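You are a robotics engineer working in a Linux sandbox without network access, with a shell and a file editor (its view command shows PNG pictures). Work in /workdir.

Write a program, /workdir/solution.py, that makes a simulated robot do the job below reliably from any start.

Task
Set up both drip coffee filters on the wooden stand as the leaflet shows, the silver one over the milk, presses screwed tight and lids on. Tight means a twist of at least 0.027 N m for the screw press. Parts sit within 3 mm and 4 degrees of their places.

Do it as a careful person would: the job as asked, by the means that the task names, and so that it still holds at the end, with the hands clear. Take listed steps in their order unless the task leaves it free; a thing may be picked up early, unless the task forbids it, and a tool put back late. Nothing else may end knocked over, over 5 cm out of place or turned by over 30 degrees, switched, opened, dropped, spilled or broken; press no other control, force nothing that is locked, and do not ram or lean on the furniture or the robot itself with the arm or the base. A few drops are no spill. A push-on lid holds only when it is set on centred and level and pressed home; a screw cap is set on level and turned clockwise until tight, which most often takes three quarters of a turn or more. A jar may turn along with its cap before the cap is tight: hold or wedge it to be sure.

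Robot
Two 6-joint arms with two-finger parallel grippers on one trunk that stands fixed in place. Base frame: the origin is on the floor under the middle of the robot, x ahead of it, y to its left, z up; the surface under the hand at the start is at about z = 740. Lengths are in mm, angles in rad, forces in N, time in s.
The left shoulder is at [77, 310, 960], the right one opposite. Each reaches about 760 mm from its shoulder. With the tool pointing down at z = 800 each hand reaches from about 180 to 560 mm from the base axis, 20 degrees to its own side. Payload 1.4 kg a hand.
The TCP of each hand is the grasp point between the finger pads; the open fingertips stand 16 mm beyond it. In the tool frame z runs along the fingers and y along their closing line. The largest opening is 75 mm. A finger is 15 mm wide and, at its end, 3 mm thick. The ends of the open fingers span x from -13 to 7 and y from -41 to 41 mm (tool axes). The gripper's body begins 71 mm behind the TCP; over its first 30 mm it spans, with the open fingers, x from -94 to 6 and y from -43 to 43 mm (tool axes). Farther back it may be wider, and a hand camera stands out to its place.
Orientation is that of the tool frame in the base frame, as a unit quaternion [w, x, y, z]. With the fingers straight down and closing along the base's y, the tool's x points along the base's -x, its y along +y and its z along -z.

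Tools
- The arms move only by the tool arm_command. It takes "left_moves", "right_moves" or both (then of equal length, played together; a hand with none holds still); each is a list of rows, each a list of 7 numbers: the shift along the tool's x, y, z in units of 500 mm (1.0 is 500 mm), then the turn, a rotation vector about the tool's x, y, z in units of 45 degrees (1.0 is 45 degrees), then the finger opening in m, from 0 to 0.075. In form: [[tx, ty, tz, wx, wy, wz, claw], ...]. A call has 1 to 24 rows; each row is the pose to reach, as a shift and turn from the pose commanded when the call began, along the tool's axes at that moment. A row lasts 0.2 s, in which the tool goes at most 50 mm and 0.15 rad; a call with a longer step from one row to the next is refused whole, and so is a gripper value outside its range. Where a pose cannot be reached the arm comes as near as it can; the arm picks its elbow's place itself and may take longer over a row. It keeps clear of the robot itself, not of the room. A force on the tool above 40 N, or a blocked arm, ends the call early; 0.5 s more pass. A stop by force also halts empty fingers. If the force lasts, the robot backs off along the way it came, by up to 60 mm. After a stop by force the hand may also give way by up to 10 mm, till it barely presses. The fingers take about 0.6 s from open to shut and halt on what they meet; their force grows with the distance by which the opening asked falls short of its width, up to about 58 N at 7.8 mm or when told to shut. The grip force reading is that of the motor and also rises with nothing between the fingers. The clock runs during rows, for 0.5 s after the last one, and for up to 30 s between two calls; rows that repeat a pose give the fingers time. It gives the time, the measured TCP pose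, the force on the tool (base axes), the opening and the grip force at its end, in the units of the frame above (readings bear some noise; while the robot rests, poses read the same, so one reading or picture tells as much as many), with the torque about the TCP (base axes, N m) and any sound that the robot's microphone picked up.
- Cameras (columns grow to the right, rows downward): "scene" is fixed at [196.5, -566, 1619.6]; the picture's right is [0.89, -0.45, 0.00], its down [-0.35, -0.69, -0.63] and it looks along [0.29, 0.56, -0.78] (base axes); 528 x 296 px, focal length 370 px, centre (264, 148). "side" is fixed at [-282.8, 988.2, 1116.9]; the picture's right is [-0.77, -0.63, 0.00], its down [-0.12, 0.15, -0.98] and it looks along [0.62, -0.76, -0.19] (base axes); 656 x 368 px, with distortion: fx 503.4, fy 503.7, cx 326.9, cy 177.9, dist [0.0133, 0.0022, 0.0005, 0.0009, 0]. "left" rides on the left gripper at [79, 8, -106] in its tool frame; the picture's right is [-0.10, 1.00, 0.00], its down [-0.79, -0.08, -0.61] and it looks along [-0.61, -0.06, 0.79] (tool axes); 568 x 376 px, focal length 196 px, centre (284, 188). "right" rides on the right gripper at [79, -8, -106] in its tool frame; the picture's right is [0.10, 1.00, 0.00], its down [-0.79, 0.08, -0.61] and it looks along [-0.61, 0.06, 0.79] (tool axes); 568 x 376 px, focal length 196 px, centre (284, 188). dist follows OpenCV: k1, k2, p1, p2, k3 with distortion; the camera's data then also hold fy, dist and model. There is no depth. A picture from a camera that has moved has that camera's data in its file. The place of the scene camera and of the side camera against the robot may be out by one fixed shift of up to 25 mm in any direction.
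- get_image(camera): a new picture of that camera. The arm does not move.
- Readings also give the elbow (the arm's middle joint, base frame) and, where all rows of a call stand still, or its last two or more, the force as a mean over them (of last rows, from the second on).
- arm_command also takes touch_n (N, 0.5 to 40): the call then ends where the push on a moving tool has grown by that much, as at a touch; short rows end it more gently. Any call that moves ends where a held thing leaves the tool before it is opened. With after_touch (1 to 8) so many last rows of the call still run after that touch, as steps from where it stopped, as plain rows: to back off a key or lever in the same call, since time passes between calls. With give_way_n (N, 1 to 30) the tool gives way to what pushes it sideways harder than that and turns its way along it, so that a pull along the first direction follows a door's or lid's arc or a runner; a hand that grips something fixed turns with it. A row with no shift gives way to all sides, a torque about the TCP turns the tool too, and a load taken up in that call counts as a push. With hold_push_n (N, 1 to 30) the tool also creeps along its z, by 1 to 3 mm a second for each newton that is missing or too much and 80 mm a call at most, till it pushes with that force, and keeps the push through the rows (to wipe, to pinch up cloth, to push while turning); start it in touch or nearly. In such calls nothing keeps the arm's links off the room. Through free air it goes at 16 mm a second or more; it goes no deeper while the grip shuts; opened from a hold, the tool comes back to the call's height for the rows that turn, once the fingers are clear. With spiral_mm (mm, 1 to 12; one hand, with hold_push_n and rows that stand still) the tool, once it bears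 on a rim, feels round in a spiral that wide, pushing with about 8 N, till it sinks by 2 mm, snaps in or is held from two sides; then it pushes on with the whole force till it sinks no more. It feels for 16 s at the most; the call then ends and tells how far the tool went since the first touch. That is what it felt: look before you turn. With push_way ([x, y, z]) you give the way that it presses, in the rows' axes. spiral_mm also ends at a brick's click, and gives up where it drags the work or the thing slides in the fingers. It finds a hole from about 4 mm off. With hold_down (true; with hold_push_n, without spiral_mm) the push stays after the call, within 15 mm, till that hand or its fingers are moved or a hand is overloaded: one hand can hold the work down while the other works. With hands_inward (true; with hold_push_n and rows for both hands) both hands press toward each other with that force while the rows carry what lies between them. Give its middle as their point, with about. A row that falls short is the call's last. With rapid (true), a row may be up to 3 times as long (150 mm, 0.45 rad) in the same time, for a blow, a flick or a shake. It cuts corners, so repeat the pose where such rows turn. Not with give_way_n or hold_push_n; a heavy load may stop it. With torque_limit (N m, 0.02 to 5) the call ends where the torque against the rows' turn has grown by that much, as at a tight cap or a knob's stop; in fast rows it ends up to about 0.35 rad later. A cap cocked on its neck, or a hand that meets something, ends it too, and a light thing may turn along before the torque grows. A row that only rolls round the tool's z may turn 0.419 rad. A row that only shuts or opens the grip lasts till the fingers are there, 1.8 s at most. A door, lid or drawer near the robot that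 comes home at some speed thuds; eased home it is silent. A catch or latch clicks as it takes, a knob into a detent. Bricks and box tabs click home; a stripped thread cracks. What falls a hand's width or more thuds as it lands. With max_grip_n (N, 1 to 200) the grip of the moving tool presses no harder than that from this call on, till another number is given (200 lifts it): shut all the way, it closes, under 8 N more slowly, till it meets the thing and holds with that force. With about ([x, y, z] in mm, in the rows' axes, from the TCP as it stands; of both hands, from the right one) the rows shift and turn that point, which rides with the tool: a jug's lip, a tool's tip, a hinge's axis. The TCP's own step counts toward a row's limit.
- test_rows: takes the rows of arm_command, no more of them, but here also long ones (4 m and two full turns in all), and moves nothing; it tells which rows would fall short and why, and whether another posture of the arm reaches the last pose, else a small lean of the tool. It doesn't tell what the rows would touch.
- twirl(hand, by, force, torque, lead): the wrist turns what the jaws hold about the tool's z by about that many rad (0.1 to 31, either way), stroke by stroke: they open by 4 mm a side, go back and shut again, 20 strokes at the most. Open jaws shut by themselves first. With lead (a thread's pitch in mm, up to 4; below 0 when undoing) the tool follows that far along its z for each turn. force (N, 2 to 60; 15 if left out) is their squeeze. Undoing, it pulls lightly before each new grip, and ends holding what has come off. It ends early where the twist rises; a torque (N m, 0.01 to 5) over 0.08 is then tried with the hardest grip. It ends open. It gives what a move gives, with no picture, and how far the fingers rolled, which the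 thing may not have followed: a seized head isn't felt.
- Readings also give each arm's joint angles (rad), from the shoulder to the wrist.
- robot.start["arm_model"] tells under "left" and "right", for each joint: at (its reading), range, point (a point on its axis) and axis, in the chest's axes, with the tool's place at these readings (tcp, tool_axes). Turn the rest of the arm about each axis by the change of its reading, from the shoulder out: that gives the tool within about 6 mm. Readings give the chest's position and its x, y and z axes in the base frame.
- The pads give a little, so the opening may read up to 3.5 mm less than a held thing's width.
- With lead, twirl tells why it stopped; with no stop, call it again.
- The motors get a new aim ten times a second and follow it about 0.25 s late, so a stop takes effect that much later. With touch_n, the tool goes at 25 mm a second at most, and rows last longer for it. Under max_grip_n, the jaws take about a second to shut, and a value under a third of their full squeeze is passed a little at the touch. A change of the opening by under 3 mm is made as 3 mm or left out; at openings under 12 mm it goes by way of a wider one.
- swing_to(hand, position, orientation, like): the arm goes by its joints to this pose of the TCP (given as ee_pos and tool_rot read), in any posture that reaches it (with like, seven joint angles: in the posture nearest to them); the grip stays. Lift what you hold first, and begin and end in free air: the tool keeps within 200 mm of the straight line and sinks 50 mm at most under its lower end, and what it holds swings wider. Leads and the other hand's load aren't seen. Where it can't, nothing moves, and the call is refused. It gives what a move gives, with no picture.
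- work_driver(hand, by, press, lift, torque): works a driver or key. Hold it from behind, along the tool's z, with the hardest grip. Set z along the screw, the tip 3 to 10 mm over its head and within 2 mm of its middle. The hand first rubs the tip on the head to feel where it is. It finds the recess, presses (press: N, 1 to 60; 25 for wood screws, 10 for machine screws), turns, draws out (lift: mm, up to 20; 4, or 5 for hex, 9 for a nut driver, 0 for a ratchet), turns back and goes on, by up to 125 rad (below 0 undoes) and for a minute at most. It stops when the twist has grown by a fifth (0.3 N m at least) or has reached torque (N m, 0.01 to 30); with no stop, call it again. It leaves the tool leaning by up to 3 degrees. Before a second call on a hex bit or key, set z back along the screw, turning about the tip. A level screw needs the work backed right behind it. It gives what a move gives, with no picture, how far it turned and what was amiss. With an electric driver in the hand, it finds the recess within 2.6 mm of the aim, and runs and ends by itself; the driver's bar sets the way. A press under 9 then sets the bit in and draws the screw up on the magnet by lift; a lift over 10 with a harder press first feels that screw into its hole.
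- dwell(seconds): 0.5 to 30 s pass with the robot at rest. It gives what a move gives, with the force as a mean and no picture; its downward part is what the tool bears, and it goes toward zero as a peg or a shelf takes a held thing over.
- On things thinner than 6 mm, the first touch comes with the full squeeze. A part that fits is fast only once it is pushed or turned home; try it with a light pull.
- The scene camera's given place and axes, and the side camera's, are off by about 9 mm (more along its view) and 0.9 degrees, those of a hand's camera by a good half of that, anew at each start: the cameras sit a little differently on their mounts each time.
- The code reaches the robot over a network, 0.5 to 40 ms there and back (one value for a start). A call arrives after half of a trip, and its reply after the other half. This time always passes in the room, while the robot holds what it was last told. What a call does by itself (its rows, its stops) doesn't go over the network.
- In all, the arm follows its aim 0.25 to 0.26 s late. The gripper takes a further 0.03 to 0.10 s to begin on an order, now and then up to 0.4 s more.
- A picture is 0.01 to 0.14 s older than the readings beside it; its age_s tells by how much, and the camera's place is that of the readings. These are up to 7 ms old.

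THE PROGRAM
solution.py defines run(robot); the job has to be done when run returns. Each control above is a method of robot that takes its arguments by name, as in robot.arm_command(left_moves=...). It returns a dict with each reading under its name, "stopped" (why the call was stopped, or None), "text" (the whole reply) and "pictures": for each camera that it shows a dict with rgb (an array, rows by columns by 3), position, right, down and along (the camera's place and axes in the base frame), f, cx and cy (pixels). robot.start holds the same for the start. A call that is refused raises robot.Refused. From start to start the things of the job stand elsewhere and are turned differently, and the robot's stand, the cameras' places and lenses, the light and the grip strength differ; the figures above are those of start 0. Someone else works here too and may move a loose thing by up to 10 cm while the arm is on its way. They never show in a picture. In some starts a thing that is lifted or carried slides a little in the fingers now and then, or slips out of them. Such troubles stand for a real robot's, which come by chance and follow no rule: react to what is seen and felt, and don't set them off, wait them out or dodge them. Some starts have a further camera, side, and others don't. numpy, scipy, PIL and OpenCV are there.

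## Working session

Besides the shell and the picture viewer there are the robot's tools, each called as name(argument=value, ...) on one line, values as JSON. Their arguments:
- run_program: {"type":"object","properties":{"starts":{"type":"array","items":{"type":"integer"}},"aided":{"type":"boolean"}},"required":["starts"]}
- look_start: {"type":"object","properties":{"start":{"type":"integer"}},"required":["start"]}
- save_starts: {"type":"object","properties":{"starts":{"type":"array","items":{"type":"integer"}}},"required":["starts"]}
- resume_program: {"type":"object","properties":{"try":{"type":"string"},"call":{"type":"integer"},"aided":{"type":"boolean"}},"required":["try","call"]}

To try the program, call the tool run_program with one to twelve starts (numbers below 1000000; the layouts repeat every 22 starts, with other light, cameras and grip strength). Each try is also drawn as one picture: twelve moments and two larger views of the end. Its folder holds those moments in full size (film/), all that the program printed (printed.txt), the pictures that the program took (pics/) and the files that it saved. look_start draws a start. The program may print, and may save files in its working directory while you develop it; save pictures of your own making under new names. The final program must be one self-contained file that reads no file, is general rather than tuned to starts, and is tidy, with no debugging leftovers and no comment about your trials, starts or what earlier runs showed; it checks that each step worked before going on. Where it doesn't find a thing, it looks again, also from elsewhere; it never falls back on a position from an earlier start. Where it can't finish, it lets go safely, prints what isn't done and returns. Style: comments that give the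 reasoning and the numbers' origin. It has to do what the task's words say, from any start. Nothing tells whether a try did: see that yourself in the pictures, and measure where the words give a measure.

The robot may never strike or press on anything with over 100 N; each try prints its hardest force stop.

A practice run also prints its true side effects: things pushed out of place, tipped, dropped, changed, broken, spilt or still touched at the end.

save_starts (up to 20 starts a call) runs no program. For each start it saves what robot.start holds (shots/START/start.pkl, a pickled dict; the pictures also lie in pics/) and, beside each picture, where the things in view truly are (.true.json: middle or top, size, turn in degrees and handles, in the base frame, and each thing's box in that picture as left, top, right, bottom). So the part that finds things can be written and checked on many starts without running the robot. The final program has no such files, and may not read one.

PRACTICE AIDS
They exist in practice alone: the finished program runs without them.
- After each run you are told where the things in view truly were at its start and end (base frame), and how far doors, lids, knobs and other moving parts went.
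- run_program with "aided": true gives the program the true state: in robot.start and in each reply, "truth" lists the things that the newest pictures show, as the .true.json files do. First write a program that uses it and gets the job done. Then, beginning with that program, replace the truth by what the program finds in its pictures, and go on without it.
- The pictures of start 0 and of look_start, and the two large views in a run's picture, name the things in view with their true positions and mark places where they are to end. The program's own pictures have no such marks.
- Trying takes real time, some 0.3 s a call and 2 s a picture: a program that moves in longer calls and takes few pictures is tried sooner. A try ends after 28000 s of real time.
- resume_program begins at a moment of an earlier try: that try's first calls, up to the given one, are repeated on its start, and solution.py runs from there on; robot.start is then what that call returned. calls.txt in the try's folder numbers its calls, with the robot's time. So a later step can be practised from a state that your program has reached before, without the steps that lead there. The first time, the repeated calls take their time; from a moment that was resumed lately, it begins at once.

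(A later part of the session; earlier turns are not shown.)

```bash
cd /workdir; cat src/c_vision.py src/d_arm.py
```

```text
class Hand:
    """How one arm and its camera truly lie against their readings."""

    def __init__(self, start, name):
        self.name, self.chain = name, Chain(start, name)
        self.side = 1 if name == "left" else -1
        position, tool = self.chain.forward(np.array(start["arm_model"][name]["at"])[JOINTS])[:2]
        eye, look = camera_of(start["pictures"][name])
        self.mount = (eye - position) @ tool, tool.T @ look
        self.mount_shift = np.zeros(3)
        self.error = Unknown([0.006] * 3 + [0.05] * 3 + [15] * 3 + [0.5] * 3 + [0.006] * 3 + [0.015] * 2)
        self.play = np.zeros(6)

    def footing(self):
        turn, shoulder = rot([*self.error.value[15:], 0]), self.chain.points[0]
        return turn, self.error.value[6:9] + shoulder - turn @ shoulder

    def forward(self, q):
        turn, shift = self.footing()
        position, tool, points, axes = self.chain.forward(q + self.error.value[:6])
        return turn @ position + shift, turn @ tool, points @ turn.T + shift, axes @ turn.T

    def inverse(self, position, tool, **limits):
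        turn, shift = self.footing()
        return self.chain.inverse((position - shift) @ turn, turn.T @ tool, **limits) - self.error.value[:6]

    def camera(self, position, tool):
        value = self.error.value
        return position + tool @ (self.mount[0] + self.mount_shift + value[9:12]), tool @ rot(value[12:15]) @ self.mount[1]


def camera_of(picture):
    axes = np.array([picture["right"], picture["down"], picture["along"]], float)
    return np.array(picture["position"], float), nearest_rotation(axes.T)


def sample(image, pixels):
    flat = (pixels.reshape(-1, 2) - 0.5).astype(np.float32)
    # remap takes at most 32767 rows or columns.
    padded = np.vstack([flat, np.zeros((256 - len(flat) % 256, 2), np.float32)]).reshape(-1, 256, 2)
    values = cv2.remap(image, padded, None, cv2.INTER_LINEAR, borderMode=cv2.BORDER_REPLICATE)
    return values.reshape(padded.shape[0] * 256, -1)[:len(flat)].reshape(pixels.shape[:-1] + (values[0, 0].size,))


class View:
    def __init__(self, hand, picture, opening):
        self.hand, self.opening = hand, opening
        self.focal, self.centre = picture["f"], np.array([picture["cx"], picture["cy"]])
        self.image = cv2.GaussianBlur(picture["rgb"].astype(np.float32), (0, 0), 0.6)
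        eye, look = camera_of(picture)
        tool = look @ hand.mount[1].T
        self.q = hand.chain.inverse(eye - tool @ hand.mount[0], tool) + hand.play
        self.error = Unknown([0.003, 0.002, 0.002, 0.003, 0.003, 0.003])
        self.others = []
        self.update()
        self.mask_hand()

    def update(self):
        self.position, self.tool, points, axes = self.hand.forward(self.q + self.error.value)
        self.eye, self.look = self.hand.camera(self.position, self.tool)
        self.joint_twists = turns(points, axes)
        self.hand_twists = np.vstack([self.joint_twists, slides(np.eye(3)), slides(self.tool.T),
                                      turns(self.eye, self.tool.T), turns(points[0], np.eye(3)[:2])])

    def mask_hand(self):
        self.free, self.field = np.ones(self.image.shape[:2], np.uint8), None
        for hull in (PALM_HULL, on_finger(FINGER_HULL, 1, self.opening), on_finger(FINGER_HULL, -1, self.opening)):
            pixels = self.project(self.position + hull @ self.tool.T)[0]
            cv2.fillConvexPoly(self.free, cv2.convexHull(pixels.astype(np.int32)), 0)
        self.free = cv2.erode(self.free, np.ones((7, 7), np.uint8), borderValue=0)

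    def project(self, points):
        local = (points - self.eye) @ self.look
        depth = np.maximum(local[..., 2], 1)
        return local[..., :2] / depth[..., None] * self.focal + self.centre, depth

    def ground(self, pixels, height):
        rays = np.hstack([(pixels - self.centre) / self.focal, np.ones((len(pixels), 1))]) @ self.look.T
        return self.eye + rays * ((height - self.eye[2]) / np.minimum(rays[:, 2], -1e-6))[:, None]

    def shows(self, pixels):
        index = np.clip(pixels, 0, np.array(self.free.shape[::-1]) - 1).astype(int)
        return self.free[index[..., 1], index[..., 0]] > 0

    def colours(self, points):
        pixels = self.project(points)[0]
        return sample(self.image, pixels), self.shows(pixels)

    def normals(self, points, tangents):
        pixels, depth = self.project(points)
        along = unit(self.project(points + 0.1 * tangents)[0] - pixels)
        return pixels, along[..., ::-1] * [1, -1], depth

    def find_edges(self, pixels, normals, reach):
        steps = np.arange(-reach - 1, reach + 1.1, 0.5)
        lines = pixels[:, None] + normals[:, None] * steps[:, None]
        profile = sum(sample(self.image, lines + normals[:, None, ::-1] * [k, -k]) for k in (-1, 0, 1)) / 3
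        slope = norm(profile[:, 2:] - profile[:, :-2])
        before, here, after, steps = slope[:, :-2], slope[:, 1:-1], slope[:, 2:], steps[2:-2]
        merit = ((here > before) & (here >= after)) * np.sqrt(here) * np.exp(-(steps / reach) ** 2)
        best = np.arange(len(pixels)), merit.argmax(1)
        bend = np.minimum(before[best] - 2 * here[best] + after[best], -1e-6)
        offset = steps[best[1]] + 0.25 * (before[best] - after[best]) / bend
        strength = np.where(merit[best] > 0, here[best], 0)
        return pixels + normals * np.where(strength > 0, offset, 0)[:, None], strength ** 2 / (strength ** 2 + 8 ** 2)

    def directions(self, blur, others):
        """The direction of the edge near each pixel as a doubled angle, scaled by how sure it is, and the mask."""
        if self.field is None:
            across, down = (cv2.Sobel(self.image, cv2.CV_32F, *way, scale=1 / 8) for way in ((1, 0), (0, 1)))
            xx, yy, xy = (across * across).sum(2), (down * down).sum(2), (across * down).sum(2)
            sure = self.free / (xx + yy + 6 ** 2)
            self.field = np.dstack([(yy - xx) * sure, -2 * xy * sure, self.free])
        field = self.field.copy()
        for other in others:
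            pixels, depth = self.project(other.edges(self.eye, 8)[0])
            if depth.min() > 20:
                hull = cv2.convexHull(pixels.astype(np.int32))
                cv2.fillConvexPoly(field, hull, 0)
                cv2.polylines(field, [hull], True, 0, 3)
        return cv2.GaussianBlur(field, (0, 0), blur)

    def misfit(self, points, targets, normals):
        pixels, depth = self.project(points)
        inward = -((pixels - self.centre) * normals).sum(1, keepdims=True)
        pull = np.hstack([normals * self.focal, inward]) @ self.look.T / depth[:, None]
        return ((pixels - targets) * normals).sum(1), np.hstack([pull, np.cross(points, pull)])


def visible(view, thing, others):
    """The points of the thing's edges that the view can show, in the thing's own axes, their pixels and normals."""
    points, tangents = thing.edges(view.eye, 3.5 * norm(view.eye - thing.position) / view.focal)
    pixels, normals, _ = view.normals(points, tangents)
    keep = view.shows(pixels)
    for other in [*others, *view.others]:
        if keep.any() and other.may_hide(view.eye, thing):
            keep &= ~other.hides(view.eye, points)
    return (points[keep] - thing.position) @ thing.turn, pixels[keep], normals[keep]


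def match(view, thing, others, reach):
    local, pixels, normals = visible(view, thing, others)
    targets, weights = view.find_edges(pixels, normals, reach)
    return local, targets, normals, weights


def adjust(matches, owners, scales):
    """Gauss-Newton steps on the owners' errors. An edge that misses by over scale pixels counts less and less."""
    unknowns = [owner.error for owner in owners]
    ends = np.cumsum([len(unknown.value) for unknown in unknowns])
    where = {owner: np.arange(end - len(owner.error.value), end) for owner, end in zip(owners, ends)}
    stiffness = 1 / np.maximum(np.concatenate([unknown.spread for unknown in unknowns]), 1e-5) ** 2
    for scale in scales:
        normal = np.diag(stiffness)
        gradient = stiffness * np.concatenate([unknown.value for unknown in unknowns])
        for view, thing, local, targets, normals, weights in matches:
            miss, wrench = view.misfit(thing.position + local @ thing.turn.T, targets, normals)
            weights = weights / (1 + (miss / scale) ** 2) / (2 * min(scale, 1)) ** 2
            moves = {thing: thing.twists(), view: -view.joint_twists, view.hand: -view.hand_twists}
            index = np.concatenate([where[owner] for owner in moves if owner in where])
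            jacobian = wrench @ np.vstack([moves[owner] for owner in moves if owner in where]).T
            normal[np.ix_(index, index)] += (jacobian.T * weights) @ jacobian
            gradient[index] += jacobian.T @ (weights * miss)
        step = np.linalg.solve(normal, -gradient)
        for owner in owners:
            owner.error.value += step[where[owner]]
        for view in {found[0] for found in matches}:
            view.update()


def fit(views, things, reaches, others=(), also=(), still=False):
    """Draw the things' edges onto the pictures' edges, looking fewer pixels aside each round."""
    for reach in reaches:
        matches = [(view, thing, *match(view, thing, [*things, *others], reach)) for view in views for thing in things]
        matches = [found for found in matches if len(found[2])]
        adjust(matches, [*things, *also], [0.2 + reach / 6] * (0 if still else 3))
    for thing in things:
        thing.agreement, thing.points_seen = 0.0, sum(len(found[2]) for found in matches if found[1] is thing)
    for view, thing, local, targets, normals, weights in matches:
        miss = view.misfit(thing.position + local @ thing.turn.T, targets, normals)[0]
        thing.agreement += (weights * np.exp(-miss ** 2 / 2)).sum() / thing.points_seen


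def alike(seen, normals):
    """1 where a sure edge of the picture runs square to these normals, -1 where it runs along them."""
    return seen[..., 0] * (normals[:, 1] ** 2 - normals[:, 0] ** 2) - 2 * seen[..., 1] * normals.prod(1)


def register(view, things, others, owners, span=14):
    """Slide the things' whole outline over the picture to where it fits best, and let the owners' errors follow.

    A rim has look-alikes a few pixels away, which would catch a search that begins edge by edge."""
    outlines = [visible(view, thing, [*things, *others]) for thing in things]
    pixels, normals = (np.vstack([found[k] for found in outlines]) for k in (1, 2))
    shifts = grid(*[np.arange(-span, span + 1.0)] * 2)
    seen = sample(view.directions(1.0, ()), pixels + shifts[:, None])
    # Points that crowd share their weight, or else a rim seen edge-on would cling to any straight line behind it.
    weights = 1 / np.exp(-(norm(pixels[:, None] - pixels) / 4) ** 2).sum(1)
    scores = alike(seen, normals) @ weights
    shift = shifts[(scores - 0.05 * weights.sum() * (norm(shifts) / 10) ** 2).argmax()]
    adjust([(view, thing, local, pixels + shift, normals, np.ones(len(local)))
            for thing, (local, pixels, normals) in zip(things, outlines)], owners, (30, 30))


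def likeness(views, shape, positions, axes, blur, others=()):
    """For each of many poses, how well the pictures' edges run along the shape's: about 0 by chance, 1 at best."""
    total = np.zeros((2, len(positions), len(outline(shape, 100, 10))))
    for view in views:
        frames, distances = toward(view.eye, positions, axes)
        field, size = view.directions(blur, others), norm(view.eye - positions.mean(0)) / view.focal
        pieces = outline(shape, max(np.median(distances), 50), max(4 * size, 5))
        local = np.vstack(pieces).astype(np.float32)
        means = np.repeat(np.diag([1 / len(piece) for piece in pieces]), [len(piece) for piece in pieces], 0)
        frames, origins = (frames.transpose(0, 2, 1) @ view.look).astype(np.float32), (positions - view.eye) @ view.look
        for first in range(0, len(positions), 1000):
            some = slice(first, first + 1000)
            points = local[:, :3] @ frames[some] + origins[some, None].astype(np.float32)
            tangents = local[:, 3:] @ frames[some]
            flat = points[..., :2] / np.maximum(points[..., 2:], 1)
            along = (tangents[..., :2] - flat * tangents[..., 2:]).view(np.complex64)[..., 0]
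            seen = sample(field, flat * np.float32(view.focal) + view.centre.astype(np.float32))
            doubled = along * along / (abs(along) ** 2 + 1e-9)
            total[:, some] += np.array([seen[..., 0] * doubled.real + seen[..., 1] * doubled.imag, seen[..., 2]]) @ means
    # Each rim and wall counts alike, and by the root of its score, so that one long straight edge can't carry a shape.
    weights = total[1] + 0.1 * len(views)
    scores = np.maximum(total[0] / weights, 0)
    weights *= np.sqrt([len(piece) for piece in pieces])
    return (np.sqrt(scores) * weights).sum(1) / weights.sum(1)


def fit_camera_mount(views):
    """Shift the camera on its mount till the fingers' outline lies where these pictures, all with one opening, have it."""
    hand = views[0].hand
    # The fingers are dark in every picture, the background in few.
    merged = copy.copy(views[0])
    merged.image = np.sort([view.image.max(2) for view in views], 0)[-2]
    edges = finger_edges(merged.opening)
    points, tangents = merged.position + edges[:, :3] @ merged.tool.T, edges[:, 3:] @ merged.tool.T

    def outline_from(shift):
        return merged.normals(points - merged.tool @ shift, tangents)[:2]

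    def contrast(shift):
        pixels, normals = outline_from(shift)
        return abs(sample(merged.image, pixels + 2 * normals) - sample(merged.image, pixels - 2 * normals)).sum()

    shift = np.array(max(itertools.product(np.arange(-18, 19, 3.0), repeat=3), key=contrast))
    for reach in (5, 3, 2, 2):
        pixels, normals = outline_from(shift)
        targets, weights = merged.find_edges(pixels, normals, reach)
        miss, wrench = merged.misfit(points - merged.tool @ shift, targets, normals)
        weights = np.sqrt(weights / (1 + (miss / (reach / 4)) ** 2))
        shift += np.linalg.lstsq(wrench[:, :3] @ merged.tool * weights[:, None], miss * weights, rcond=None)[0]
    hand.mount_shift = shift
    for view in views:
        view.update()
        view.mask_hand()


class Trouble(Exception):
    """A step went wrong in a way that a fresh look and another go may mend."""


class Stopped(Trouble):
    """The robot ended a move early."""


OPEN = 75.0
ELBOW = np.array([0.33, 2.72])
INWARD = 1.17
STIFFNESS = np.array([80, 80, 80, 10, 10, 10]) * 1000.0
FRICTION = np.array([3.6, 4.5, 5.5, 4.6, 5.0, 5.0]) / 1000
PLAY = np.array([2.2, 0, 0, 0.4, 0.7, 0.4]) / 1000
FRICTION_PER_REACH = np.array([0, 0.018, 0, 0, 0, 0]) / 1000


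def between(start, end, shares):
    turn = rotvec(end[1] @ start[1].T)
    return [(start[0] + (end[0] - start[0]) * share, rot(turn * share) @ start[1]) for share in shares]


def gap(start, end):
    """The way between two poses in mm, with a turn counted at the 300 mm from the fingertips to the wrist."""
    return max(norm(end[0] - start[0]), 300 * norm(rotvec(end[1] @ start[1].T)))


def eased(count):
    share = np.arange(1, count + 1) / count
    return share / 2 + (1 - np.cos(np.pi * share)) / 4


class Arm(Hand):
    def __init__(self, robot, name):
        super().__init__(robot.start, name)
        self.robot, self.reading = robot, robot.start
        self.command = self.q
        self.rest = np.array([270.0, 450 * self.side, 960]), facing(0, 10)
        self.opening = OPEN
        self.lift = 0.0
        self.droop = np.zeros(6)
        self.trim = np.zeros(6)
        self.held = self.hold = self.grasp = None

    def read(self, key):
        return np.array(self.reading[f"{self.name}_{key}"])

    @property
    def motors(self):
        return self.read("joint angles")[JOINTS]

    @property
    def q(self):
        return self.motors + self.play

    @property
    def pose(self):
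        return self.forward(self.q + self.trim)[:2]

    @property
    def parked(self):
        return norm(self.pose[0] - self.rest[0]) < 40

    def bearing(self, point):
        x, y, _ = point - self.chain.points[0]
        return np.degrees(np.arctan2(y, x))

    def reaches(self, pose, margin=0.06):
        q = self.inverse(*pose)
        inside = (q > self.chain.low + margin).all() and (q < self.chain.high - margin).all()
        return inside and ELBOW[0] + 2 * margin < q[2] < ELBOW[1] - margin and q[0] < INWARD - margin

    def joints_for(self, pose):
        """The readings at which the hand comes nearest to this pose."""
        q = np.clip(self.inverse(*pose, bend=ELBOW), self.chain.low + 0.01, self.chain.high - 0.01)
        if gap(self.forward(q), pose) > 50:
            raise Trouble(f"the {self.name} arm can't reach {pose[0].round()}")
        return q - self.trim

    def send(self, commands, turned_at=None, **limits):
        links = self.q if turned_at is None else turned_at
        for first in range(0, len(commands), 24):
            origin, axes = self.chain.forward(self.command)[:2]
            poses = [self.chain.forward(q)[:2] for q in commands[first:first + 24]]
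            rows = [[*((p - origin) @ axes / 500).tolist(), *(rotvec(axes.T @ r) / (np.pi / 4)).tolist(),
                     self.opening / 1000] for p, r in poses]
            self.reading = self.robot.arm_command(**{self.name + "_moves": rows}, **limits)
            self.command = commands[first:first + 24][-1]
            self.play = np.clip(links - self.motors, -PLAY, PLAY)
            # The motors trail their command by 0.1 rad at the most, unless the robot has cut a row short.
            if self.reading["stopped"] or abs(self.command - self.motors).max() > 0.14:
                self.command, self.lift = self.motors, 0.0
                raise Stopped(f"the {self.name} arm was stopped: {self.reading['stopped'] or 'it fell short'}")

    def start_afresh(self):
        """Rows count from the robot's last command, which a stop leaves unknown. A swing on the spot sets it anew."""
        command = self.motors
        self.reading = self.robot.swing_to(hand=self.name, position=self.read("ee_pos").tolist(),
                                           orientation=self.read("tool_rot").tolist(),
                                           like=self.read("joint angles").tolist())
        self.command, self.droop = command, np.zeros(6)

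    def balance(self, q, lift):
        """The command that holds these joint angles while the hand bears this many N, and the friction about it."""
        position, _, points, axes = self.forward(q)
        torque = np.cross(axes, position - points)[:, 2] * lift
        return q + self.droop + torque / STIFFNESS, FRICTION + FRICTION_PER_REACH * norm((points[3] - points[0])[:2])

    def follow(self, poses, lift=None, free=True, **limits):
        lifts = np.linspace(self.lift, self.lift if lift is None else lift, len(poses) + 1)[1:]
        commands, last, way, run = [self.command], self.q, np.zeros(6), np.zeros(6)
        for pose, self.lift in zip(poses, lifts):
            q = self.joints_for(pose)
            moves = abs(q - last) > 0.0009
            run = np.where(moves & (np.sign(q - last) != way), 0, run) + moves * abs(q - last)
            way, last = np.where(moves, np.sign(q - last), way), np.where(moves, q, last)
            centre, friction = self.balance(q, self.lift)
            command = centre + np.where(way, way * (friction + PLAY), -self.play)
            rows = int(gap(self.chain.forward(commands[-1]), self.chain.forward(command)) / 42) + 1
            commands += list(np.linspace(commands[-1], command, rows + 1)[1:])
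        self.send(commands[1:] + commands[-1:], last - way * run, **limits)
        if free:
            self.droop += (q - self.q) * np.interp(run, [0.003, 0.005, 0.2], [0, 0.25, 0.5])

    def move(self, *stops, speed=30.0, **how):
        poses = [self.pose]
        for stop in stops:
            rows = gap(poses[-1], stop) / speed
            poses += between(poses[-1], stop, eased(int(rows + 2.5)))
        self.follow(poses[1:], **how)

    def nudge(self, point, way):
        """Shift this point of the hand by a small level way with the wrist alone, whose steps are the finest."""
        q = self.q + self.trim
        points, axes = self.forward(q)[2:]
        step = np.zeros(6)
        step[3:5] = np.linalg.solve(np.cross(axes, point - points)[3:5, :2].T, way[:2])
        self.follow([self.forward(q + step * share)[:2] for share in (0.6, 1)], free=False)

    def grip(self, opening, **limits):
        self.send([self.balance(self.motors, self.lift)[0]])
        self.opening = opening
        self.send([self.command], **limits)

    def grips(self, shape):
        return abs(self.read("grip_width") - shape.grip_width) < 3.5

    def look(self):
        picture = self.robot.get_image(camera=self.name)["pictures"][self.name]
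        return View(self, picture, float(self.read("grip_width")))
```

```bash
cd /workdir; cat src/e_finding.py src/f_planning.py
```

```text
def brown_patch(view):
    """The ground points of the largest patch of the stand's brown in the middle of the table."""
    red, green, blue = cv2.blur(view.image, (3, 3)).transpose(2, 0, 1) + 1
    brown = (red > 1.24 * green) & (red < 2.2 * green) & (green < 1.65 * blue) & (red > 50) & (view.free > 0)
    brown = cv2.morphologyEx(brown.astype(np.uint8), cv2.MORPH_OPEN, np.ones((5, 5), np.uint8))
    patches = [view.ground(contour[:, 0] + 0.5, (TABLE + STAND_TOP) / 2)[:, :2].astype(np.float32)
               for contour in cv2.findContours(brown, cv2.RETR_EXTERNAL, cv2.CHAIN_APPROX_NONE)[0]]
    patches = [patch for patch in patches if norm(patch - [500, 0]).max() < 380]
    return max(patches, key=cv2.contourArea, default=None)


def sight_stand(view):
    """The stand as this one view alone has it, or None."""
    patch = brown_patch(view)
    if patch is None:
        return None
    centre, sides, angle = cv2.minAreaRect(patch)
    if not (190 < max(sides) < 310 and 100 < min(sides) < 190):
        return None
    stand = Stand(centre, np.radians(angle + 90 * (sides[1] > sides[0])))
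    stand.loosen([20, 20, 20, 0.06, 0.06, 0.1])
    fit([view], [stand], (10, 8, 5, 3, 2))
    return stand if stand.agreement > 0.6 else None


def calibrate(views, hands):
    """Find the stand, and with it, as a target of known size, the errors of these hands."""
    sightings = [(view, stand) for view in views for stand in [sight_stand(view)] if stand]
    if len(sightings) < 2 or any(sum(view.hand is hand for view, _ in sightings) < 2 for hand in hands):
        return None
    heading = sightings[0][1].turn[:, 0]
    stand = Stand(np.median([seen.position[:2] for _, seen in sightings], 0), np.arctan2(heading[1], heading[0]))
    stand.loosen([50, 50, 0, 0, 0, 0.3])
    matches = []
    for view, seen in sightings:
        local, *found = match(view, seen, [], 2)
        matches.append((view, stand, local if seen.turn[:, 0] @ heading > 0 else local * [-1, -1, 1], *found))
    adjust(matches, [stand, *hands, *dict(sightings)], (30, 30, 10, 3, 1, 1))
    for view in views:
        view.update()
    fit(views, [stand], (6, 4, 2), also=[*hands, *views])
    return stand


def tipped(degrees, count):
    """So many axes all round, each this far off the vertical."""
    return arc(np.sin(np.radians(degrees)), np.cos(np.radians(degrees)), 0, 2 * np.pi, count)[:, :3]


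LEANS = np.vstack([UP, tipped(8, 6), tipped(16, 12)])
LYING = tipped(90, 36)
FALLS = {GLASS: [(GLASS, LYING)], CHAMBER: [(CHAMBER, LYING)], PRESS: [(PRESS, tipped(113, 36))],
         SAUCER: [(UPTURNED, LEANS)], LID: []}


def settle_on(views, part, positions, axes, others):
    """Move the part to the likeliest of these poses and refine that. Gives how sure that find is, 0 to 1."""
    best = likeness(views, part.shape, positions, axes, 1.2, others).argmax()
    part.put(positions[best], leaning(axes[best]), [5, 5, 3, 0.1, 0.1, 0])
    fit(views, [part], (4, 2), others)
    return part.agreement * likeness(views, part.shape, part.position[None], part.axis[None], 0.7, others)[0]


def candidates(views, shape, axes, stand, known, clutter):
    """The likeliest places on the views' side of the table for this shape with one of these axes."""
    lying = axes is not LEANS
    hand, step = views[0].hand, 4 + shape.height / 27 * lying
    places = grid(np.arange(220, 740, step), hand.side * np.arange(-40, 560, step), [BOARD - 2])
    places = places[norm((places - hand.chain.points[0])[:, :2]) < REACH]
    places[stand.distance(places) < 0, 2] = STAND_TOP
    for thing in known + clutter:
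        places = places[thing.distance(places + 10 * UP) > 0]
    scores = np.max([likeness(views, shape, shape.foot(places, axis), np.tile(axis, (len(places), 1)), step / 3, known)
                     for axis in (axes[::2] if lying else [UP])], 0)
    for _ in range(16 if lying else 5):
        place = places[scores.argmax()]
        scores[norm(places - place) < 30] = -1
        # It may rest on a board or 8 mm lower on the table, where it has nothing to lean on.
        starts = poses_round(shape, place + 2 * UP, axes), poses_round(shape, place - 6 * UP, axes if lying else [UP])
        sureness, part = max(((settle_on(views, part, *poses, known), part) for poses in starts for part in [Part("", shape)]),
                             key=lambda find: find[0])
        if norm((part.middle - hand.chain.points[0])[:2]) < REACH and all(
                thing.distance(part.position + part.axis * 10) > 0 for thing in known + clutter):
            yield sureness * (1 if lying or is_borne(views, part) else 0.5), part, 0.0 if lying else silverness(views, part)


def poses_round(shape, place, axes, span=None):
    """The feet and axes of a part that has one of these axes and its middle near this place."""
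    steps = np.arange(-span, span + 1, 2.5) if span else np.linspace(-1, 1, 9) * (6 + shape.height / 8)
    near = place + grid(steps, steps, [0])
    near, axes = np.tile(near, (len(axes), 1)), np.repeat(axes, len(near), 0)
    return shape.foot(near, axes), axes


def is_borne(views, part):
    """A part can lean only where there is wood beside it. Elsewhere such a find is a drawing on the sloping leaflet."""
    def blueness(points):
        colours, shown = map(np.array, zip(*[view.colours(points) for view in views]))
        return [np.median(seen[where, 2] / (seen[where, 0] + 1)) for seen, where in zip(colours.swapaxes(0, 1), shown.T)
                if where.any()]

    beside = blueness(part.position * [1, 1, 0] + arc(part.shape.radius + 12, BOARD, 0, 2 * np.pi, 16)[:, :3])
    table = blueness(grid([300, 330, 360], np.arange(-300, 301, 50), [TABLE]))
    # Against red, wood has under 0.8 of the table's blue, paper over 0.9.
    return part.lean < 8 or min(beside, default=0) < 0.86 * np.median(table)


REACH = 690.0


def silverness(views, part):
    """Above 0 for what belongs to the silver filter. The presses are alike, so the left one does."""
    if part.shape is PRESS:
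        return part.position[1]
    ratios = []
    for view in views:
        frame = toward(view.eye, part.position, part.axis)[0]
        spots = [[6, 0, 22], [25, 0, 14]] if part.shape is GLASS else [[10, y, part.shape.height / 3] for y in (-12, 12)]
        (first, second), shown = view.colours(part.position + np.array(spots) @ frame.T)
        if shown.all() and part.shape is GLASS:
            # Milk is a lit surface 22 mm up over a shaded wall (1.5 times as bright); an empty glass is nearly even.
            ratios.append(first.sum() / second.sum() / 1.33)
        elif shown.all():
            # Red paint gives 3 times as much red as green, steel about as much.
            ratios.append(1.8 * (first[1] + second[1]) / (first[0] + second[0]))
    return np.median(ratios) - 1 if ratios else 0.0


def openness(views, part):
    """Above 0 if a lying part's mouth is at the end where its axis has it, below 0 if it is at the other."""
    total = 0.0
    for view, end in itertools.product(views, (1, -1)):
        out = end * part.axis
        centre = part.middle + out * part.shape.height / 2
        if part.shape is GLASS:
            # A glass's floor shows as one more rim, 10 mm in from its foot.
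            rims = np.vstack([arc(radius, -depth, 0, 2 * np.pi, 24) for radius, depth in grid([24.6, 27], [7, 9, 11, 13])])
            pixels, normals, _ = view.normals(centre + rims[:, :3] @ leaning(out).T, rims[:, 3:] @ leaning(out).T)
            total -= end * alike(sample(view.directions(0.7, ()), pixels), normals).sum()
        elif unit(view.eye - centre) @ out > 0.25:
            # A chamber's foot is evenly lit to 5 %, the hollow of its mouth varies by 15 to 70 %.
            disc = np.vstack([arc(radius, 0, 0, 2 * np.pi, 12) for radius in (8, 16)])
            colours, shown = view.colours(centre + disc[:, :3] @ leaning(out).T)
            total += end * shown.all() * np.log(np.log(colours.sum(1) + 20).std() / 0.11 + 0.1)
    return total


def find_trug(views):
    """The blue trug as two boxes, its rim and the washing heaped in it, or none."""
    cells = grid(np.arange(250, 850, 4), np.arange(-850, 850, 4), [TRUG_RIM])
    shown, blue = np.zeros((2, len(cells)))
    for view in views:
        colours, seen = view.colours(cells)
        shown += seen
        blue += seen & (colours[:, 2] > 1.25 * colours[:, 0]) & (colours[:, 1] > colours[:, 0])
    points = cells[(shown >= 3) & (blue == shown)]
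    if len(points) < 200:
        return []
    centre, sides, angle = cv2.minAreaRect(points[norm(points - np.median(points, 0)) < 260, :2].astype(np.float32))
    # The near walls look blue at rim height too, so that box is only a first guess, to be fitted to the rim's edges.
    near, trugs = [view for view in views if norm(view.eye[:2] - centre) < 550], []
    for shift in grid([-25, 0, 25], [-25, 0, 25]):
        trugs.append(Trug(centre + shift, np.radians(angle + 90 * (sides[1] > sides[0])), TRUG_HALF, TRUG_RIM))
        trugs[-1].loosen([30, 30, 0, 0, 0, 0.2])
        fit(near, trugs[-1:], (14, 10, 6, 4, 2))
    trug = max(trugs, key=lambda trug: trug.agreement)
    return [Box(trug.position[:2], np.arctan2(*trug.turn[1::-1, 0]), TRUG_HALF + margin, top)
            for margin, top in ((8, TRUG_RIM), (-20, TRUG_RIM + 35))]


TRUG_HALF = np.array([150, 117.5])
TRUG_RIM = 825.0


def find_parts(views, missing, stand, known, clutter, fallen):
    """Search for these parts. What is found is blanked out for the rest. Gives those that weren't found."""
    known, lost = list(known), []
    sides = [[view for view in views if view.hand.side == side] for side in (1, -1)]
    for kind in (SAUCER, LID, CHAMBER, PRESS, GLASS):
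        wanted = [part for part in missing if part.kind is kind]
        if not wanted:
            continue
        pool = [entry for side in filter(None, sides) for shape, axes in [(kind, LEANS)] + FALLS[kind] * fallen
                for entry in candidates(side, shape, axes, stand, known, clutter)]
        # A place where the hand has come away empty counts less each time, so a look-alike can't hold the job up.
        tried, finds = [place for part in wanted for place in part.places_tried], []
        pool.sort(key=lambda entry: -entry[0] * 0.8 ** sum(norm(entry[1].middle - place) < 25 for place in tried))
        # An upright saucer passes for an upturned one, but not the other way round.
        pool.sort(key=lambda entry: entry[1].shape is UPTURNED)
        for sureness, seen, silver in pool:
            if sureness > kind.sure and all(norm(seen.middle - other.middle) > 40 for _, other in finds):
                finds.append((silver, seen))
        note("pool", kind.name, [round(float(e[0]), 2) for e in pool][:4], [round(float(f[0]), 2) for f in finds[:2]])
        # A find on the table is surer than one askew on a stack, so that one stands only if the table has too few.
        wanted = [part for part in wanted if len(finds) >= len(wanted) or not part.askew]
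        if len(finds) < len(wanted):
            lost += wanted
            continue
        for part, (_, seen) in zip(wanted, sorted(finds[:len(wanted)], key=lambda find: -find[0])):
            if seen.lies and kind is not PRESS:
                turned = Part("", kind)
                settle_on(views, turned, *poses_round(kind, seen.middle - UP * kind.radius, [-seen.axis]), known)
                seen = max(seen, turned, key=lambda way: openness(views, way))
            part.shape, part.askew = seen.shape, False
            part.put(seen.position, seen.turn, [5, 5, 3, 0.1, 0.1, 0])
            known.append(part)
    return lost


PAD = np.array([2.5, 0.0, 11.0])
CRUISE = BOARD + GLASS.height + 10
CARRY = STAND_TOP + 25
SINK = 5.0
TILTS = range(10, 76, 5)
ALL_TILTS = range(-145, 146, 5)
RIGHTING = -45
TOPPLING = {SAUCER: ((-50, -45, 45, 50), tipped(108, 12)), PRESS: ((-90, -80, -70, 70, 80, 90), tipped(40, 12))}


def planned_hold(shape, tilt):
    """A hold is the part's foot and its axis in the tool frame. This one has the pads on the axis at grip height."""
    axis = facing(0, tilt)[2]
    return PAD - axis * shape.grip_height, axis


def upright(axis):
    """A held part's own axes in the tool frame: ahead, along the jaws' closing line, and up its axis."""
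    across = unit([0, 1, 0] - axis[1] * axis)
    return np.array([np.cross(across, axis), across, axis]).T


def stance(hold, position, axis, yaw):
    """The tool's pose that has a part held so at this position and along this axis, the hand headed along yaw."""
    tool = leaning(axis) @ rot(UP * np.radians(yaw)) @ upright(hold[1]).T
    return position - tool @ hold[0], tool


def raised(pose, height):
    return pose[0] + UP * height, pose[1]


def backed(pose, distance):
    """Drawn back halfway between straight up and along the fingers, which lifts the low camera as it goes."""
    return pose[0] + unit(UP - pose[1][:, 2]) * distance, pose[1]


def part_balls(shape, hold):
    """A held part as small balls round its foot and round its top."""
    foot, axis = hold
    rings = [arc(shape.radius, 0, 0, 2 * np.pi, 12), arc(shape.walls[-1][0], shape.height, 0, 2 * np.pi, 12)]
    return np.hstack([foot + np.vstack([*rings, np.zeros(6)])[:, :3] @ leaning(axis).T, np.ones((25, 1))])


def clearances(poses, balls, obstacles, floor=BOARD):
    """For each pose, how near these balls of the hand come to the obstacles and, all but the fingers, to the floor."""
    points = np.array([position + balls[:, :3] @ tool.T for position, tool in poses])
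    nearest = np.where(balls[:, 3] > 0, points[..., 2] - floor, np.inf)
    for obstacle in obstacles:
        nearest = np.minimum(nearest, obstacle.distance(points))
    return (nearest - balls[:, 3]).min(1)


def strain(arm, poses, balls, obstacles, floor=BOARD):
    """What speaks against working through these poses: 0 is easy, 10 tight, infinity out of the question."""
    if not all(map(arm.reaches, poses)):
        return np.inf
    room = clearances(poses, balls, obstacles, floor).min()
    if room < 0:
        return np.inf
    return max(16 - room, 0) ** 2 / 10 + 25 * max(1.2 - arm.inverse(*poses[0])[2], 0)


def best_heading(arm, shape, hold, position, axis, obstacles, hover):
    """The strain and the yaw of the easiest way to have the part there, come down to it by hover mm, and draw back."""
    balls, floor, options = hand_balls(shape.opening), min(BOARD, position[2]), []
    for yaw in arm.bearing(position) + np.arange(-180, 180, 10):
        pose = stance(hold, position, axis, yaw)
        jaws = pose[1][:, 1]
        aside = abs((np.degrees(np.arctan2(-jaws[0], jaws[1])) - arm.bearing(position) + 180) % 360 - 180)
        tilt = np.degrees(np.arccos(-pose[1][2, 2]))
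        if abs(jaws[2]) < 0.4 and aside < 125 and tilt < 85:
            poses = [pose, raised(pose, hover), backed(pose, 35), backed(pose, 75)]
            liking = aside / 30 + max(aside - 80, 0) / 4 + abs(tilt - 28) / 15 + max(tilt - 50, 0) / 5 + 3 * abs(jaws[2])
            options.append((strain(arm, poses, balls, obstacles, floor) + liking, yaw))
    return min(options, default=(np.inf, 0.0))


def route(arm, goal, obstacles):
    """The stops of the lowest way to the goal, up, across and down, that keeps 25 mm clear once it is under way."""
    start, balls = arm.pose, hand_balls(max(arm.opening, arm.read("grip_width")))
    if arm.held:
        balls = np.vstack([balls, part_balls(arm.held.shape, arm.hold)])

    def lifted(pose, height):
        """The pose raised to that height, and drawn in toward the shoulder as far as the arm needs for that."""
        inward = unit((arm.chain.points[0] - pose[0]) * [1, 1, 0])
        options = [(pose[0] + UP * (height - pose[0][2]) + inward * way, pose[1]) for way in range(0, 161, 8)]
        return pose if height <= pose[0][2] else next(filter(arm.reaches, options), options[0])

    def along(stops):
        return [start] + [pose for a, b in zip(stops, stops[1:])
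                          for pose in between(a, b, np.linspace(0, 1, int(gap(a, b) / 15) + 2)[1:])]

    def reachable(poses):
        return all(arm.reaches(pose, margin=0.02) or gap(start, pose) < 20 for pose in poses)

    lowest = (CARRY if arm.held else CRUISE) - min((balls[:, :3] @ tool[2] - balls[:, 3]).min() for _, tool in (start, goal))
    options = []
    for height in np.arange(lowest, 1081, 10):
        ends = [lifted(start, height), lifted(goal, height)]
        stops = [start, *ends, goal]
        if reachable(ends) and not reachable(along(ends)[1:]):
            # Where the straight line runs into a joint's end, go across by the joints.
            stops[1:3] = [arm.forward(q)[:2] for q in np.linspace(*(arm.inverse(*end) for end in ends), 6)]
        poses = along(stops)
        if reachable(poses[1:]):
            room, points = clearances(poses, balls, obstacles, TABLE), np.array([pose[0] for pose in poses])
            wanted = np.minimum(room[0] + 0.4 * norm(points - start[0]), room[-1] + 0.4 * norm(points - goal[0]))
            shortfall = (np.minimum(wanted, 25) - room).max()
            options.append((shortfall + (height - lowest) / 30, [b for a, b in zip(stops, stops[1:]) if gap(a, b) > 1]))
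            if shortfall <= 1:
                break
    if not options:
        raise Trouble(f"the {arm.name} arm has no way to {goal[0].round()}")
    note("route", round(min(option[0] for option in options)), len(options))
    return min(options, key=lambda option: option[0])[1] or [goal]


def about(pose, point, angle):
    """The pose swung by this many degrees round the vertical through the point."""
    turn = rot(UP * np.radians(angle))
    return point + turn @ (pose[0] - point), turn @ pose[1]


def swung(start, end):
    """The degrees round the vertical from one pose to the other."""
    return np.degrees(rotvec(end[1] @ start[1].T)[2])


def widest_stroke(arm, tilt, position, obstacles):
    """The degrees through which the hand can turn a press at this position in one go, and the yaw to begin at."""
    yaws = arm.bearing(position) + np.arange(90, -91, -5)
    poses = [stance(planned_hold(PRESS, tilt), position, UP, yaw) for yaw in yaws]
    rooms = clearances([raised(pose, -SINK) for pose in poses], hand_balls(PRESS.opening), obstacles)
    best, run = (0, 0.0), []
    for yaw, pose, room in zip(yaws, poses, rooms):
        fits = room > 10 and arm.reaches(pose) and arm.reaches(backed(pose, 45)) and arm.inverse(*pose)[2] > 0.65
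        run = run + [yaw] if fits else []
        best = max(best, (run[0] - yaw, run[0])) if run else best
    return best
```

```bash
cd /workdir; sed -n 1,320p src/g_job.py
```

```text
SURVEY = np.array([(400, 330, 960, 0, 25), (380, 530, 950, 0, 22), (440, 420, 920, -25, 25), (500, 320, 920, 0, 35),
                   (430, 330, 910, 5, 10), (440, 170, 920, 30, 25), (470, 200, 920, -5, 35), (390, 140, 910, -50, 15),
                   (470, 70, 920, -10, 42), (400, 170, 940, -75, 25)])
SURVEY_SHIFTS = [(0, 0, 0, 0, 0), (-110, 20, 0, 0, -10), (-30, 40, 30, -10, -5)]
LEVELS = (GLASS, SAUCER, CHAMBER, PRESS, LID)
SQUEEZE = 22.0
AIMS = np.array([(-0.6, 0), (-2, 0), (1.2, 0), (-0.6, 1.2), (-0.6, -1.2), (3, 0), (-3.5, 0)])
PUSH = 10.0
TWIST = 0.045
SUNK = 2.0
HOLD = np.array([1.5, 1, 3, 0.01, 0.08, 0])
MOST_TURNS = 12
MOST_STEPS = 40
MOST_SETBACKS = 10


class Lost(Trouble):
    """A thing isn't where it was last seen."""


class Missing(Trouble):
    """A thing wasn't found from anywhere."""


class Job:
    def __init__(self, robot):
        self.robot = robot
        # A picture with nothing in it can leave a fit without a solution, which counts as one more setback.
        self.mishaps = Trouble, robot.Refused, ArithmeticError, LookupError, ValueError, cv2.error
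        self.arms = [Arm(robot, name) for name in ("left", "right")]
        self.stand, self.clutter = None, []
        self.parts = [Part(f"{colour} filter's {shape.name}", shape) for shape in LEVELS for colour in ("silver", "red")]
        for index, part in enumerate(self.parts):
            part.side = 1 - 2 * (index % 2)
            if part.shape is not GLASS:
                part.below = self.parts[index - (4 if part.shape is LID else 2)]

    def things(self, but=None):
        return [thing for thing in (self.stand, *self.parts) if thing and thing is not but]

    def obstacles(self, part=None, at=None):
        """All that the hand must keep off, which the part in work and the stack that stands at this place are not."""
        return BODY + self.clutter + [thing for thing in self.things(part) if at is None or thing is self.stand
                                      or norm((thing.position - at)[:2]) > 30]

    def stack(self, side):
        return [part for part in self.parts if part.seated and part.side == side]

    def seat(self, part):
        recess = self.stand.recess(part.side)
        if part.below is None:
            return recess
        under = part.below.position
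        aside = (recess - under) * [1, 1, 0]
        return under + aside * min(0.5, 0.5 / (norm(aside) + 1e-6)) + UP * part.shape.rise

    def look_round(self, shift):
        """Pictures of the table by both hands, from above all that stands on it."""
        lowest, views = max(part.position[2] + part.shape.height for part in self.parts) + 50, []
        self.park()
        for arm in self.arms:
            own, arm.opening = [], OPEN
            with contextlib.suppress(self.robot.Refused):
                arm.start_afresh()
            for x, y, z, yaw, tilt in SURVEY + shift:
                pose = np.array([x, y * arm.side, max(z, lowest)]), facing(yaw * arm.side, tilt)
                if arm.reaches(pose):
                    arm.move(pose)
                    own.append(arm.look())
            arm.move(arm.rest)
            if not arm.mount_shift.any():
                own.insert(0, View(arm, self.robot.start["pictures"][arm.name], OPEN))
                fit_camera_mount(own)
            views += own
        return views

    def find_stand(self, views, hands):
        """Make sure of the stand, or else search for it. What stands on it is taken to have gone along."""
        if self.stand:
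            self.stand.loosen([4, 4, 0, 0, 0, 0.02])
            fit(views, [self.stand], (4, 3, 2), self.parts, also=views)
            note("stand", round(self.stand.agreement, 2))
            if self.stand.agreement > 0.55:
                return True
        stand = calibrate(views, hands)
        if stand is None:
            return False
        # Side 1 is the left one, or once work has begun, the one that was.
        if stand.turn[:, 0] @ (self.stand.turn[:, 0] if self.stand else [0, 1, 0]) < 0:
            stand.put(stand.position, rot(UP * np.pi) @ stand.turn, [20, 20, 0, 0, 0, 0.1])
        self.stand, self.clutter = stand, find_trug(views)
        for part in self.parts:
            if part.seated:
                part.put(self.seat(part), np.eye(3))
        return True

    def survey(self):
        """Find the stand, see what stands on it, and find all other parts. The first time, calibrate the arms too."""
        hands, shifts = [] if self.stand else self.arms, list(SURVEY_SHIFTS)
        views = self.look_round(shifts.pop(0))
        while not self.find_stand(views, hands):
            if not shifts:
                raise Trouble("the stand wasn't found")
            views += self.look_round(shifts.pop(0))
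        for part in self.parts:
            part.shape, part.askew = part.kind, False
        self.inspect_stacks()
        missing = [part for part in self.parts if not part.seated]
        known = [part for part in self.parts if part.seated or part.askew]
        # The recesses look like parts, so the stand is blanked out at first, and searched only if something is missing.
        missing = find_parts(views, missing, self.stand, [self.stand, *known], self.clutter, not hands)
        while missing and shifts:
            views += self.look_round(shifts.pop(0))
            known = [part for part in self.parts if part not in missing]
            missing = find_parts(views, missing, self.stand, known, self.clutter, True)
        # What is still missing may be hidden by a part that is taken before it.
        for part in self.parts:
            part.found = part not in missing
        placed = [part for part in self.parts if part.seated or part.askew]
        loose = [part for part in self.parts if part.found and part not in placed]
        for part in loose:
            if part.lean < 5 and abs(part.position[2] - BOARD) < 4:
                part.put([*part.position[:2], BOARD], np.eye(3), [5, 5, 0.5, 0.002, 0.002, 0])
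        fit(views, [self.stand, *loose], (3, 2), placed, also=hands + views)
        note("surveyed", self)

    def park(self, but=None):
        for arm in self.arms:
            if arm is not but and not arm.parked:
                arm.trim = np.zeros(6)
                arm.move(*route(arm, arm.rest, self.obstacles(arm.held)), speed=32)

    def travel(self, arm, goal, opening=None):
        self.park(but=arm)
        arm.trim = np.zeros(6)
        stops = route(arm, goal, self.obstacles(arm.held))
        arm.opening = arm.opening if opening is None else opening
        arm.move(*stops, speed=22 if arm.held else 32)

    def ways(self, part, foot, axis, tilts, hover):
        """For each arm and each tilt of the hold, the strain and the yaw of having the part there."""
        obstacles, ways = self.obstacles(part, foot), {}
        for arm, tilt in itertools.product(self.arms, tilts):
            cost, yaw = best_heading(arm, part.shape, planned_hold(part.shape, tilt), foot, axis, obstacles, hover)
            # Where there is a choice, another go is made with another hold.
            ways[arm, tilt] = cost + sum(arm is used and abs(tilt - was) < 10 for used, was in part.ways_tried), yaw
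        return ways

    def plan(self, part):
        """The arm, the tilt and the yaw to take the part with, and where to put it down if not on its seat."""
        takes = self.ways(part, part.position, part.axis, ALL_TILTS if part.lies else TILTS, 20)
        gives = self.ways(part, self.seat(part), UP, TILTS, part.shape.entry + 15)
        both = {way: takes[way][0] + 1.5 * gives[way][0] for way in gives}
        take, give, direct = (min(costs, key=costs.get) for costs in (takes, gives, both))
        note("plan", part.name, [(round(c, 1), w[0].name, w[1]) for c, w in ((both[direct], direct), (takes[take][0], take), (gives[give][0], give))])
        if both[direct] > takes[take][0] + 1.5 * gives[give][0] + 8:
            # Stand it where it can be taken anew. If no hold does for that, first lay it so that one does.
            takers = [way for way in sorted(takes, key=takes.get) if takes[way][0] < takes[take][0] + 12]
            options = [(way, give, [UP]) for way in takers if abs(way[1]) <= TILTS[-1]]
            options += [(way, (way[0], RIGHTING), LYING[::3]) for way in takers if part.lies]
            for most, (way, then, axes) in itertools.product((20, 50), options):
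                spot = self.free_spot(part, [(arm, planned_hold(part.shape, tilt)) for arm, tilt in (way, then)], axes, most)
                if spot:
                    return *way, takes[way][1], spot
        if not np.isfinite(both[direct]):
            raise Trouble(f"no hand can bring the {part.name} to its seat")
        return *direct, takes[direct][1], None

    def plan_toppling(self, part):
        """The same for a part that is let go on its edge, so as to topple the right way up."""
        tilts, axes = TOPPLING[part.kind]
        takes = self.ways(part, part.position, part.axis, tilts, 20)
        for most, (arm, tilt) in itertools.product((20, 50), sorted(takes, key=takes.get)):
            cost, yaw = takes[arm, tilt]
            spot = cost < most and self.free_spot(part, [(arm, planned_hold(part.shape, tilt))], axes, most, 20)
            if spot:
                return arm, tilt, yaw, spot
        raise Trouble(f"no hand can turn the {part.name} the right way up")

    def free_spot(self, part, holds, axes, most=100, drop=0):
        """A foot and an axis drop mm over the bare table before the boards, where each arm can have the part, held so."""
        places, obstacles = grid(np.arange(300, 391, 30), np.arange(-240, 241, 40), [TABLE]), self.obstacles(part)
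        for obstacle in obstacles:
            places = places[obstacle.distance(places + 10 * UP) > 55 + 2 * drop]
        best = None
        for place, axis in itertools.product(places + UP * drop, axes):
            foot, cost = part.shape.foot(place, axis), norm(place - part.position) / 200
            for arm, hold in holds:
                cost += best_heading(arm, part.shape, hold, foot, axis, obstacles, 20)[0] if cost < most else 0
            if cost < most:
                best, most = (foot, axis), cost
        note("spot", round(most, 1), best)
        return best

    def sight(self, arm, part, views, prior):
        """Look at a part that the hand is coming up to, and trim the arm's readings to match."""
        view, others = arm.look(), self.things(part)
        views.append(view)
        view.error = Unknown(2 * view.error.spread)
        view.error.value += arm.trim
        view.update()
        register(view, [part], others, [view])
        last = part.position, part.turn
        part.put(*prior, [2, 2, 1.5, 0.03, 0.03, 0])
        part.start_at(*last)
        fit(views, [part], (3, 2, 2), others, also=views)
        arm.trim = view.error.value + view.q - arm.q
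        fit([view], [part], (2,), others, still=True)
        note("sight", arm, part)
        if part.agreement < (0.45 if len(views) == 1 else 0.35):
            raise Lost(f"the {part.name} isn't where it was")

    def pick(self, arm, part, tilt, yaw):
        shape, views, prior = part.shape, [], (part.position, part.turn)
        hold, aside = planned_hold(shape, tilt), np.zeros(3)

        def grasp(shift=0):
            return stance(hold, part.position + shift, part.axis, yaw)

        self.travel(arm, backed(grasp(), 75), shape.opening)
        self.sight(arm, part, views, prior)
        arm.move(backed(grasp(), 22), speed=15)
        self.sight(arm, part, views, prior)
        for _ in range(5):
            arm.move(grasp(aside), speed=8)
            self.sight(arm, part, views, prior)
            miss = arm.pose[0] - grasp()[0]
            note("grasp miss", miss)
            if abs(miss @ part.axis) < shape.leeway[1] and norm(np.cross(miss, part.axis)) < shape.leeway[0]:
                break
            aside = np.clip(aside - 0.6 * miss, -4, 4)
            arm.move(backed(grasp(), 8), speed=8)
        else:
            raise Trouble(f"the fingers didn't come to the {part.name}")
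        position, tool = arm.pose
        arm.grip(0, max_grip_n=SQUEEZE)
        note("width", arm.read("grip_width"), arm.read("gripper_force"))
        if not arm.grips(shape):
            raise Trouble(f"the {part.name} isn't between the pads")
        arm.held = part
        arm.hold = arm.grasp = ((part.position - position) @ tool) * [1, 0, 1], part.axis @ tool
        arm.move(raised(arm.pose, 20), speed=8, lift=shape.weight)
        self.measure_hold(arm, arm.look())

    def measure_hold(self, arm, view):
        part, (foot, axis) = arm.held, arm.hold
        if not arm.grips(part.shape):
            raise Trouble(f"the {part.name} has left the hand")
        others, finds = [part.below] if part.below and part.below.seated else [], []

        def in_view(foot, axis):
            return view.position + view.tool @ foot, view.tool @ upright(axis)

        # The part may have slid or swung between the pads, so the search widens till it fits well. A wider one also
        # finds look-alikes that fit up to about 0.12 better, so it has to beat the first by a margin.
        for search, margin in (("as it was", 0), ("slid", 0.1), ("swung", 0.15)):
            part.put(*in_view(*arm.grasp), HOLD * (3 if margin else 1), part.shape.grip_height)
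            part.start_at(*in_view(foot, axis))
            if search == "slid":
                register(view, [part], others, [part], span=18)
            if search == "swung":
                moves = grid(np.arange(-0.6, 0.61, 0.05), np.arange(-6, 30, 2), np.arange(-8, 9, 2))
                feet, axes = np.array([(PAD + turn @ (foot - PAD - axis * slide) + [ahead, 0, 0], turn @ axis)
                                       for swing, slide, ahead in moves for turn in [rot([0, swing, 0])]]).swapaxes(0, 1)
                best = likeness([view], part.shape, view.position + feet @ view.tool.T, axes @ view.tool.T, 1.2).argmax()
                part.start_at(*in_view(feet[best], axes[best]))
            fit([view], [part], (3, 2, 2) if margin else (4, 3, 2, 2), others)
            finds.append((part.agreement, margin, part.position, part.turn))
            if part.agreement > 0.72:
                break
        part.agreement, moved, position, turn = max(finds, key=lambda find: find[0] - find[1])
        part.put(position, turn)
        note("hold", arm, part)
        if part.agreement < 0.4:
            raise Trouble(f"the {part.name} isn't to be seen in the hand")
        arm.hold = (part.position - view.position) @ view.tool, part.axis @ view.tool
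        arm.grasp = arm.hold if moved else arm.grasp
        view.others = [copy.copy(part)]

    def sight_stack(self, arm, view, side, extra=()):
        """Fit what stands on this side of the stand, and trim the arm's readings to match."""
        stack = [part for part in self.stack(side) if part.shape is not PRESS]
        view.error = Unknown(2 * view.error.spread)
        view.error.value += arm.trim
        view.update()
        self.stand.loosen(np.zeros(6))
        for part in stack:
            part.loosen([1, 1, 0, 0, 0, 0])
        seen = [self.stand, *stack, *extra]
        others = [thing for thing in self.things(arm.held) if thing not in seen]
        register(view, seen, others, [view])
        if len(stack) > 1 and not extra:
            # Each part has 1.5 mm of play in the one below, and the top one's adds up.
            stack[-1].loosen([2.5, 2.5, 0, 0, 0, 0])
            register(view, stack[-1:], others + seen[:-1], stack[-1:], span=7)
        fit([view], seen, (3, 2, 2), others, also=[view])
        arm.trim = view.error.value + view.q - arm.q
        top = (stack or [self.stand])[-1]
        if max(thing.agreement for thing in (top, *extra)) < 0.4:
            raise Lost(f"the {top.name} isn't where it was")
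        return seen

    def sight_seat(self, arm):
        """Look at the held part and the stack under it. Gives the way from the part's foot to its seat."""
        part, view = arm.held, arm.look()
        self.measure_hold(arm, view)
        seen = self.sight_stack(arm, view, part.side)
        part.put(view.position + view.tool @ arm.hold[0], leaning(view.tool @ arm.hold[1]))
        note("seat", arm, part, self.seat(part) - part.position, seen)
        return self.seat(part) - part.position

    def place(self, arm):
        part, shape = arm.held, arm.held.shape
        deep = shape.entry - 8 if shape is PRESS else 0
        cost, yaw = best_heading(arm, shape, arm.hold, self.seat(part), UP, self.obstacles(part, self.seat(part)),
                                 shape.entry + 15)
        if not np.isfinite(cost):
            raise Trouble(f"held as it is, the {part.name} can't be brought to its seat")
```

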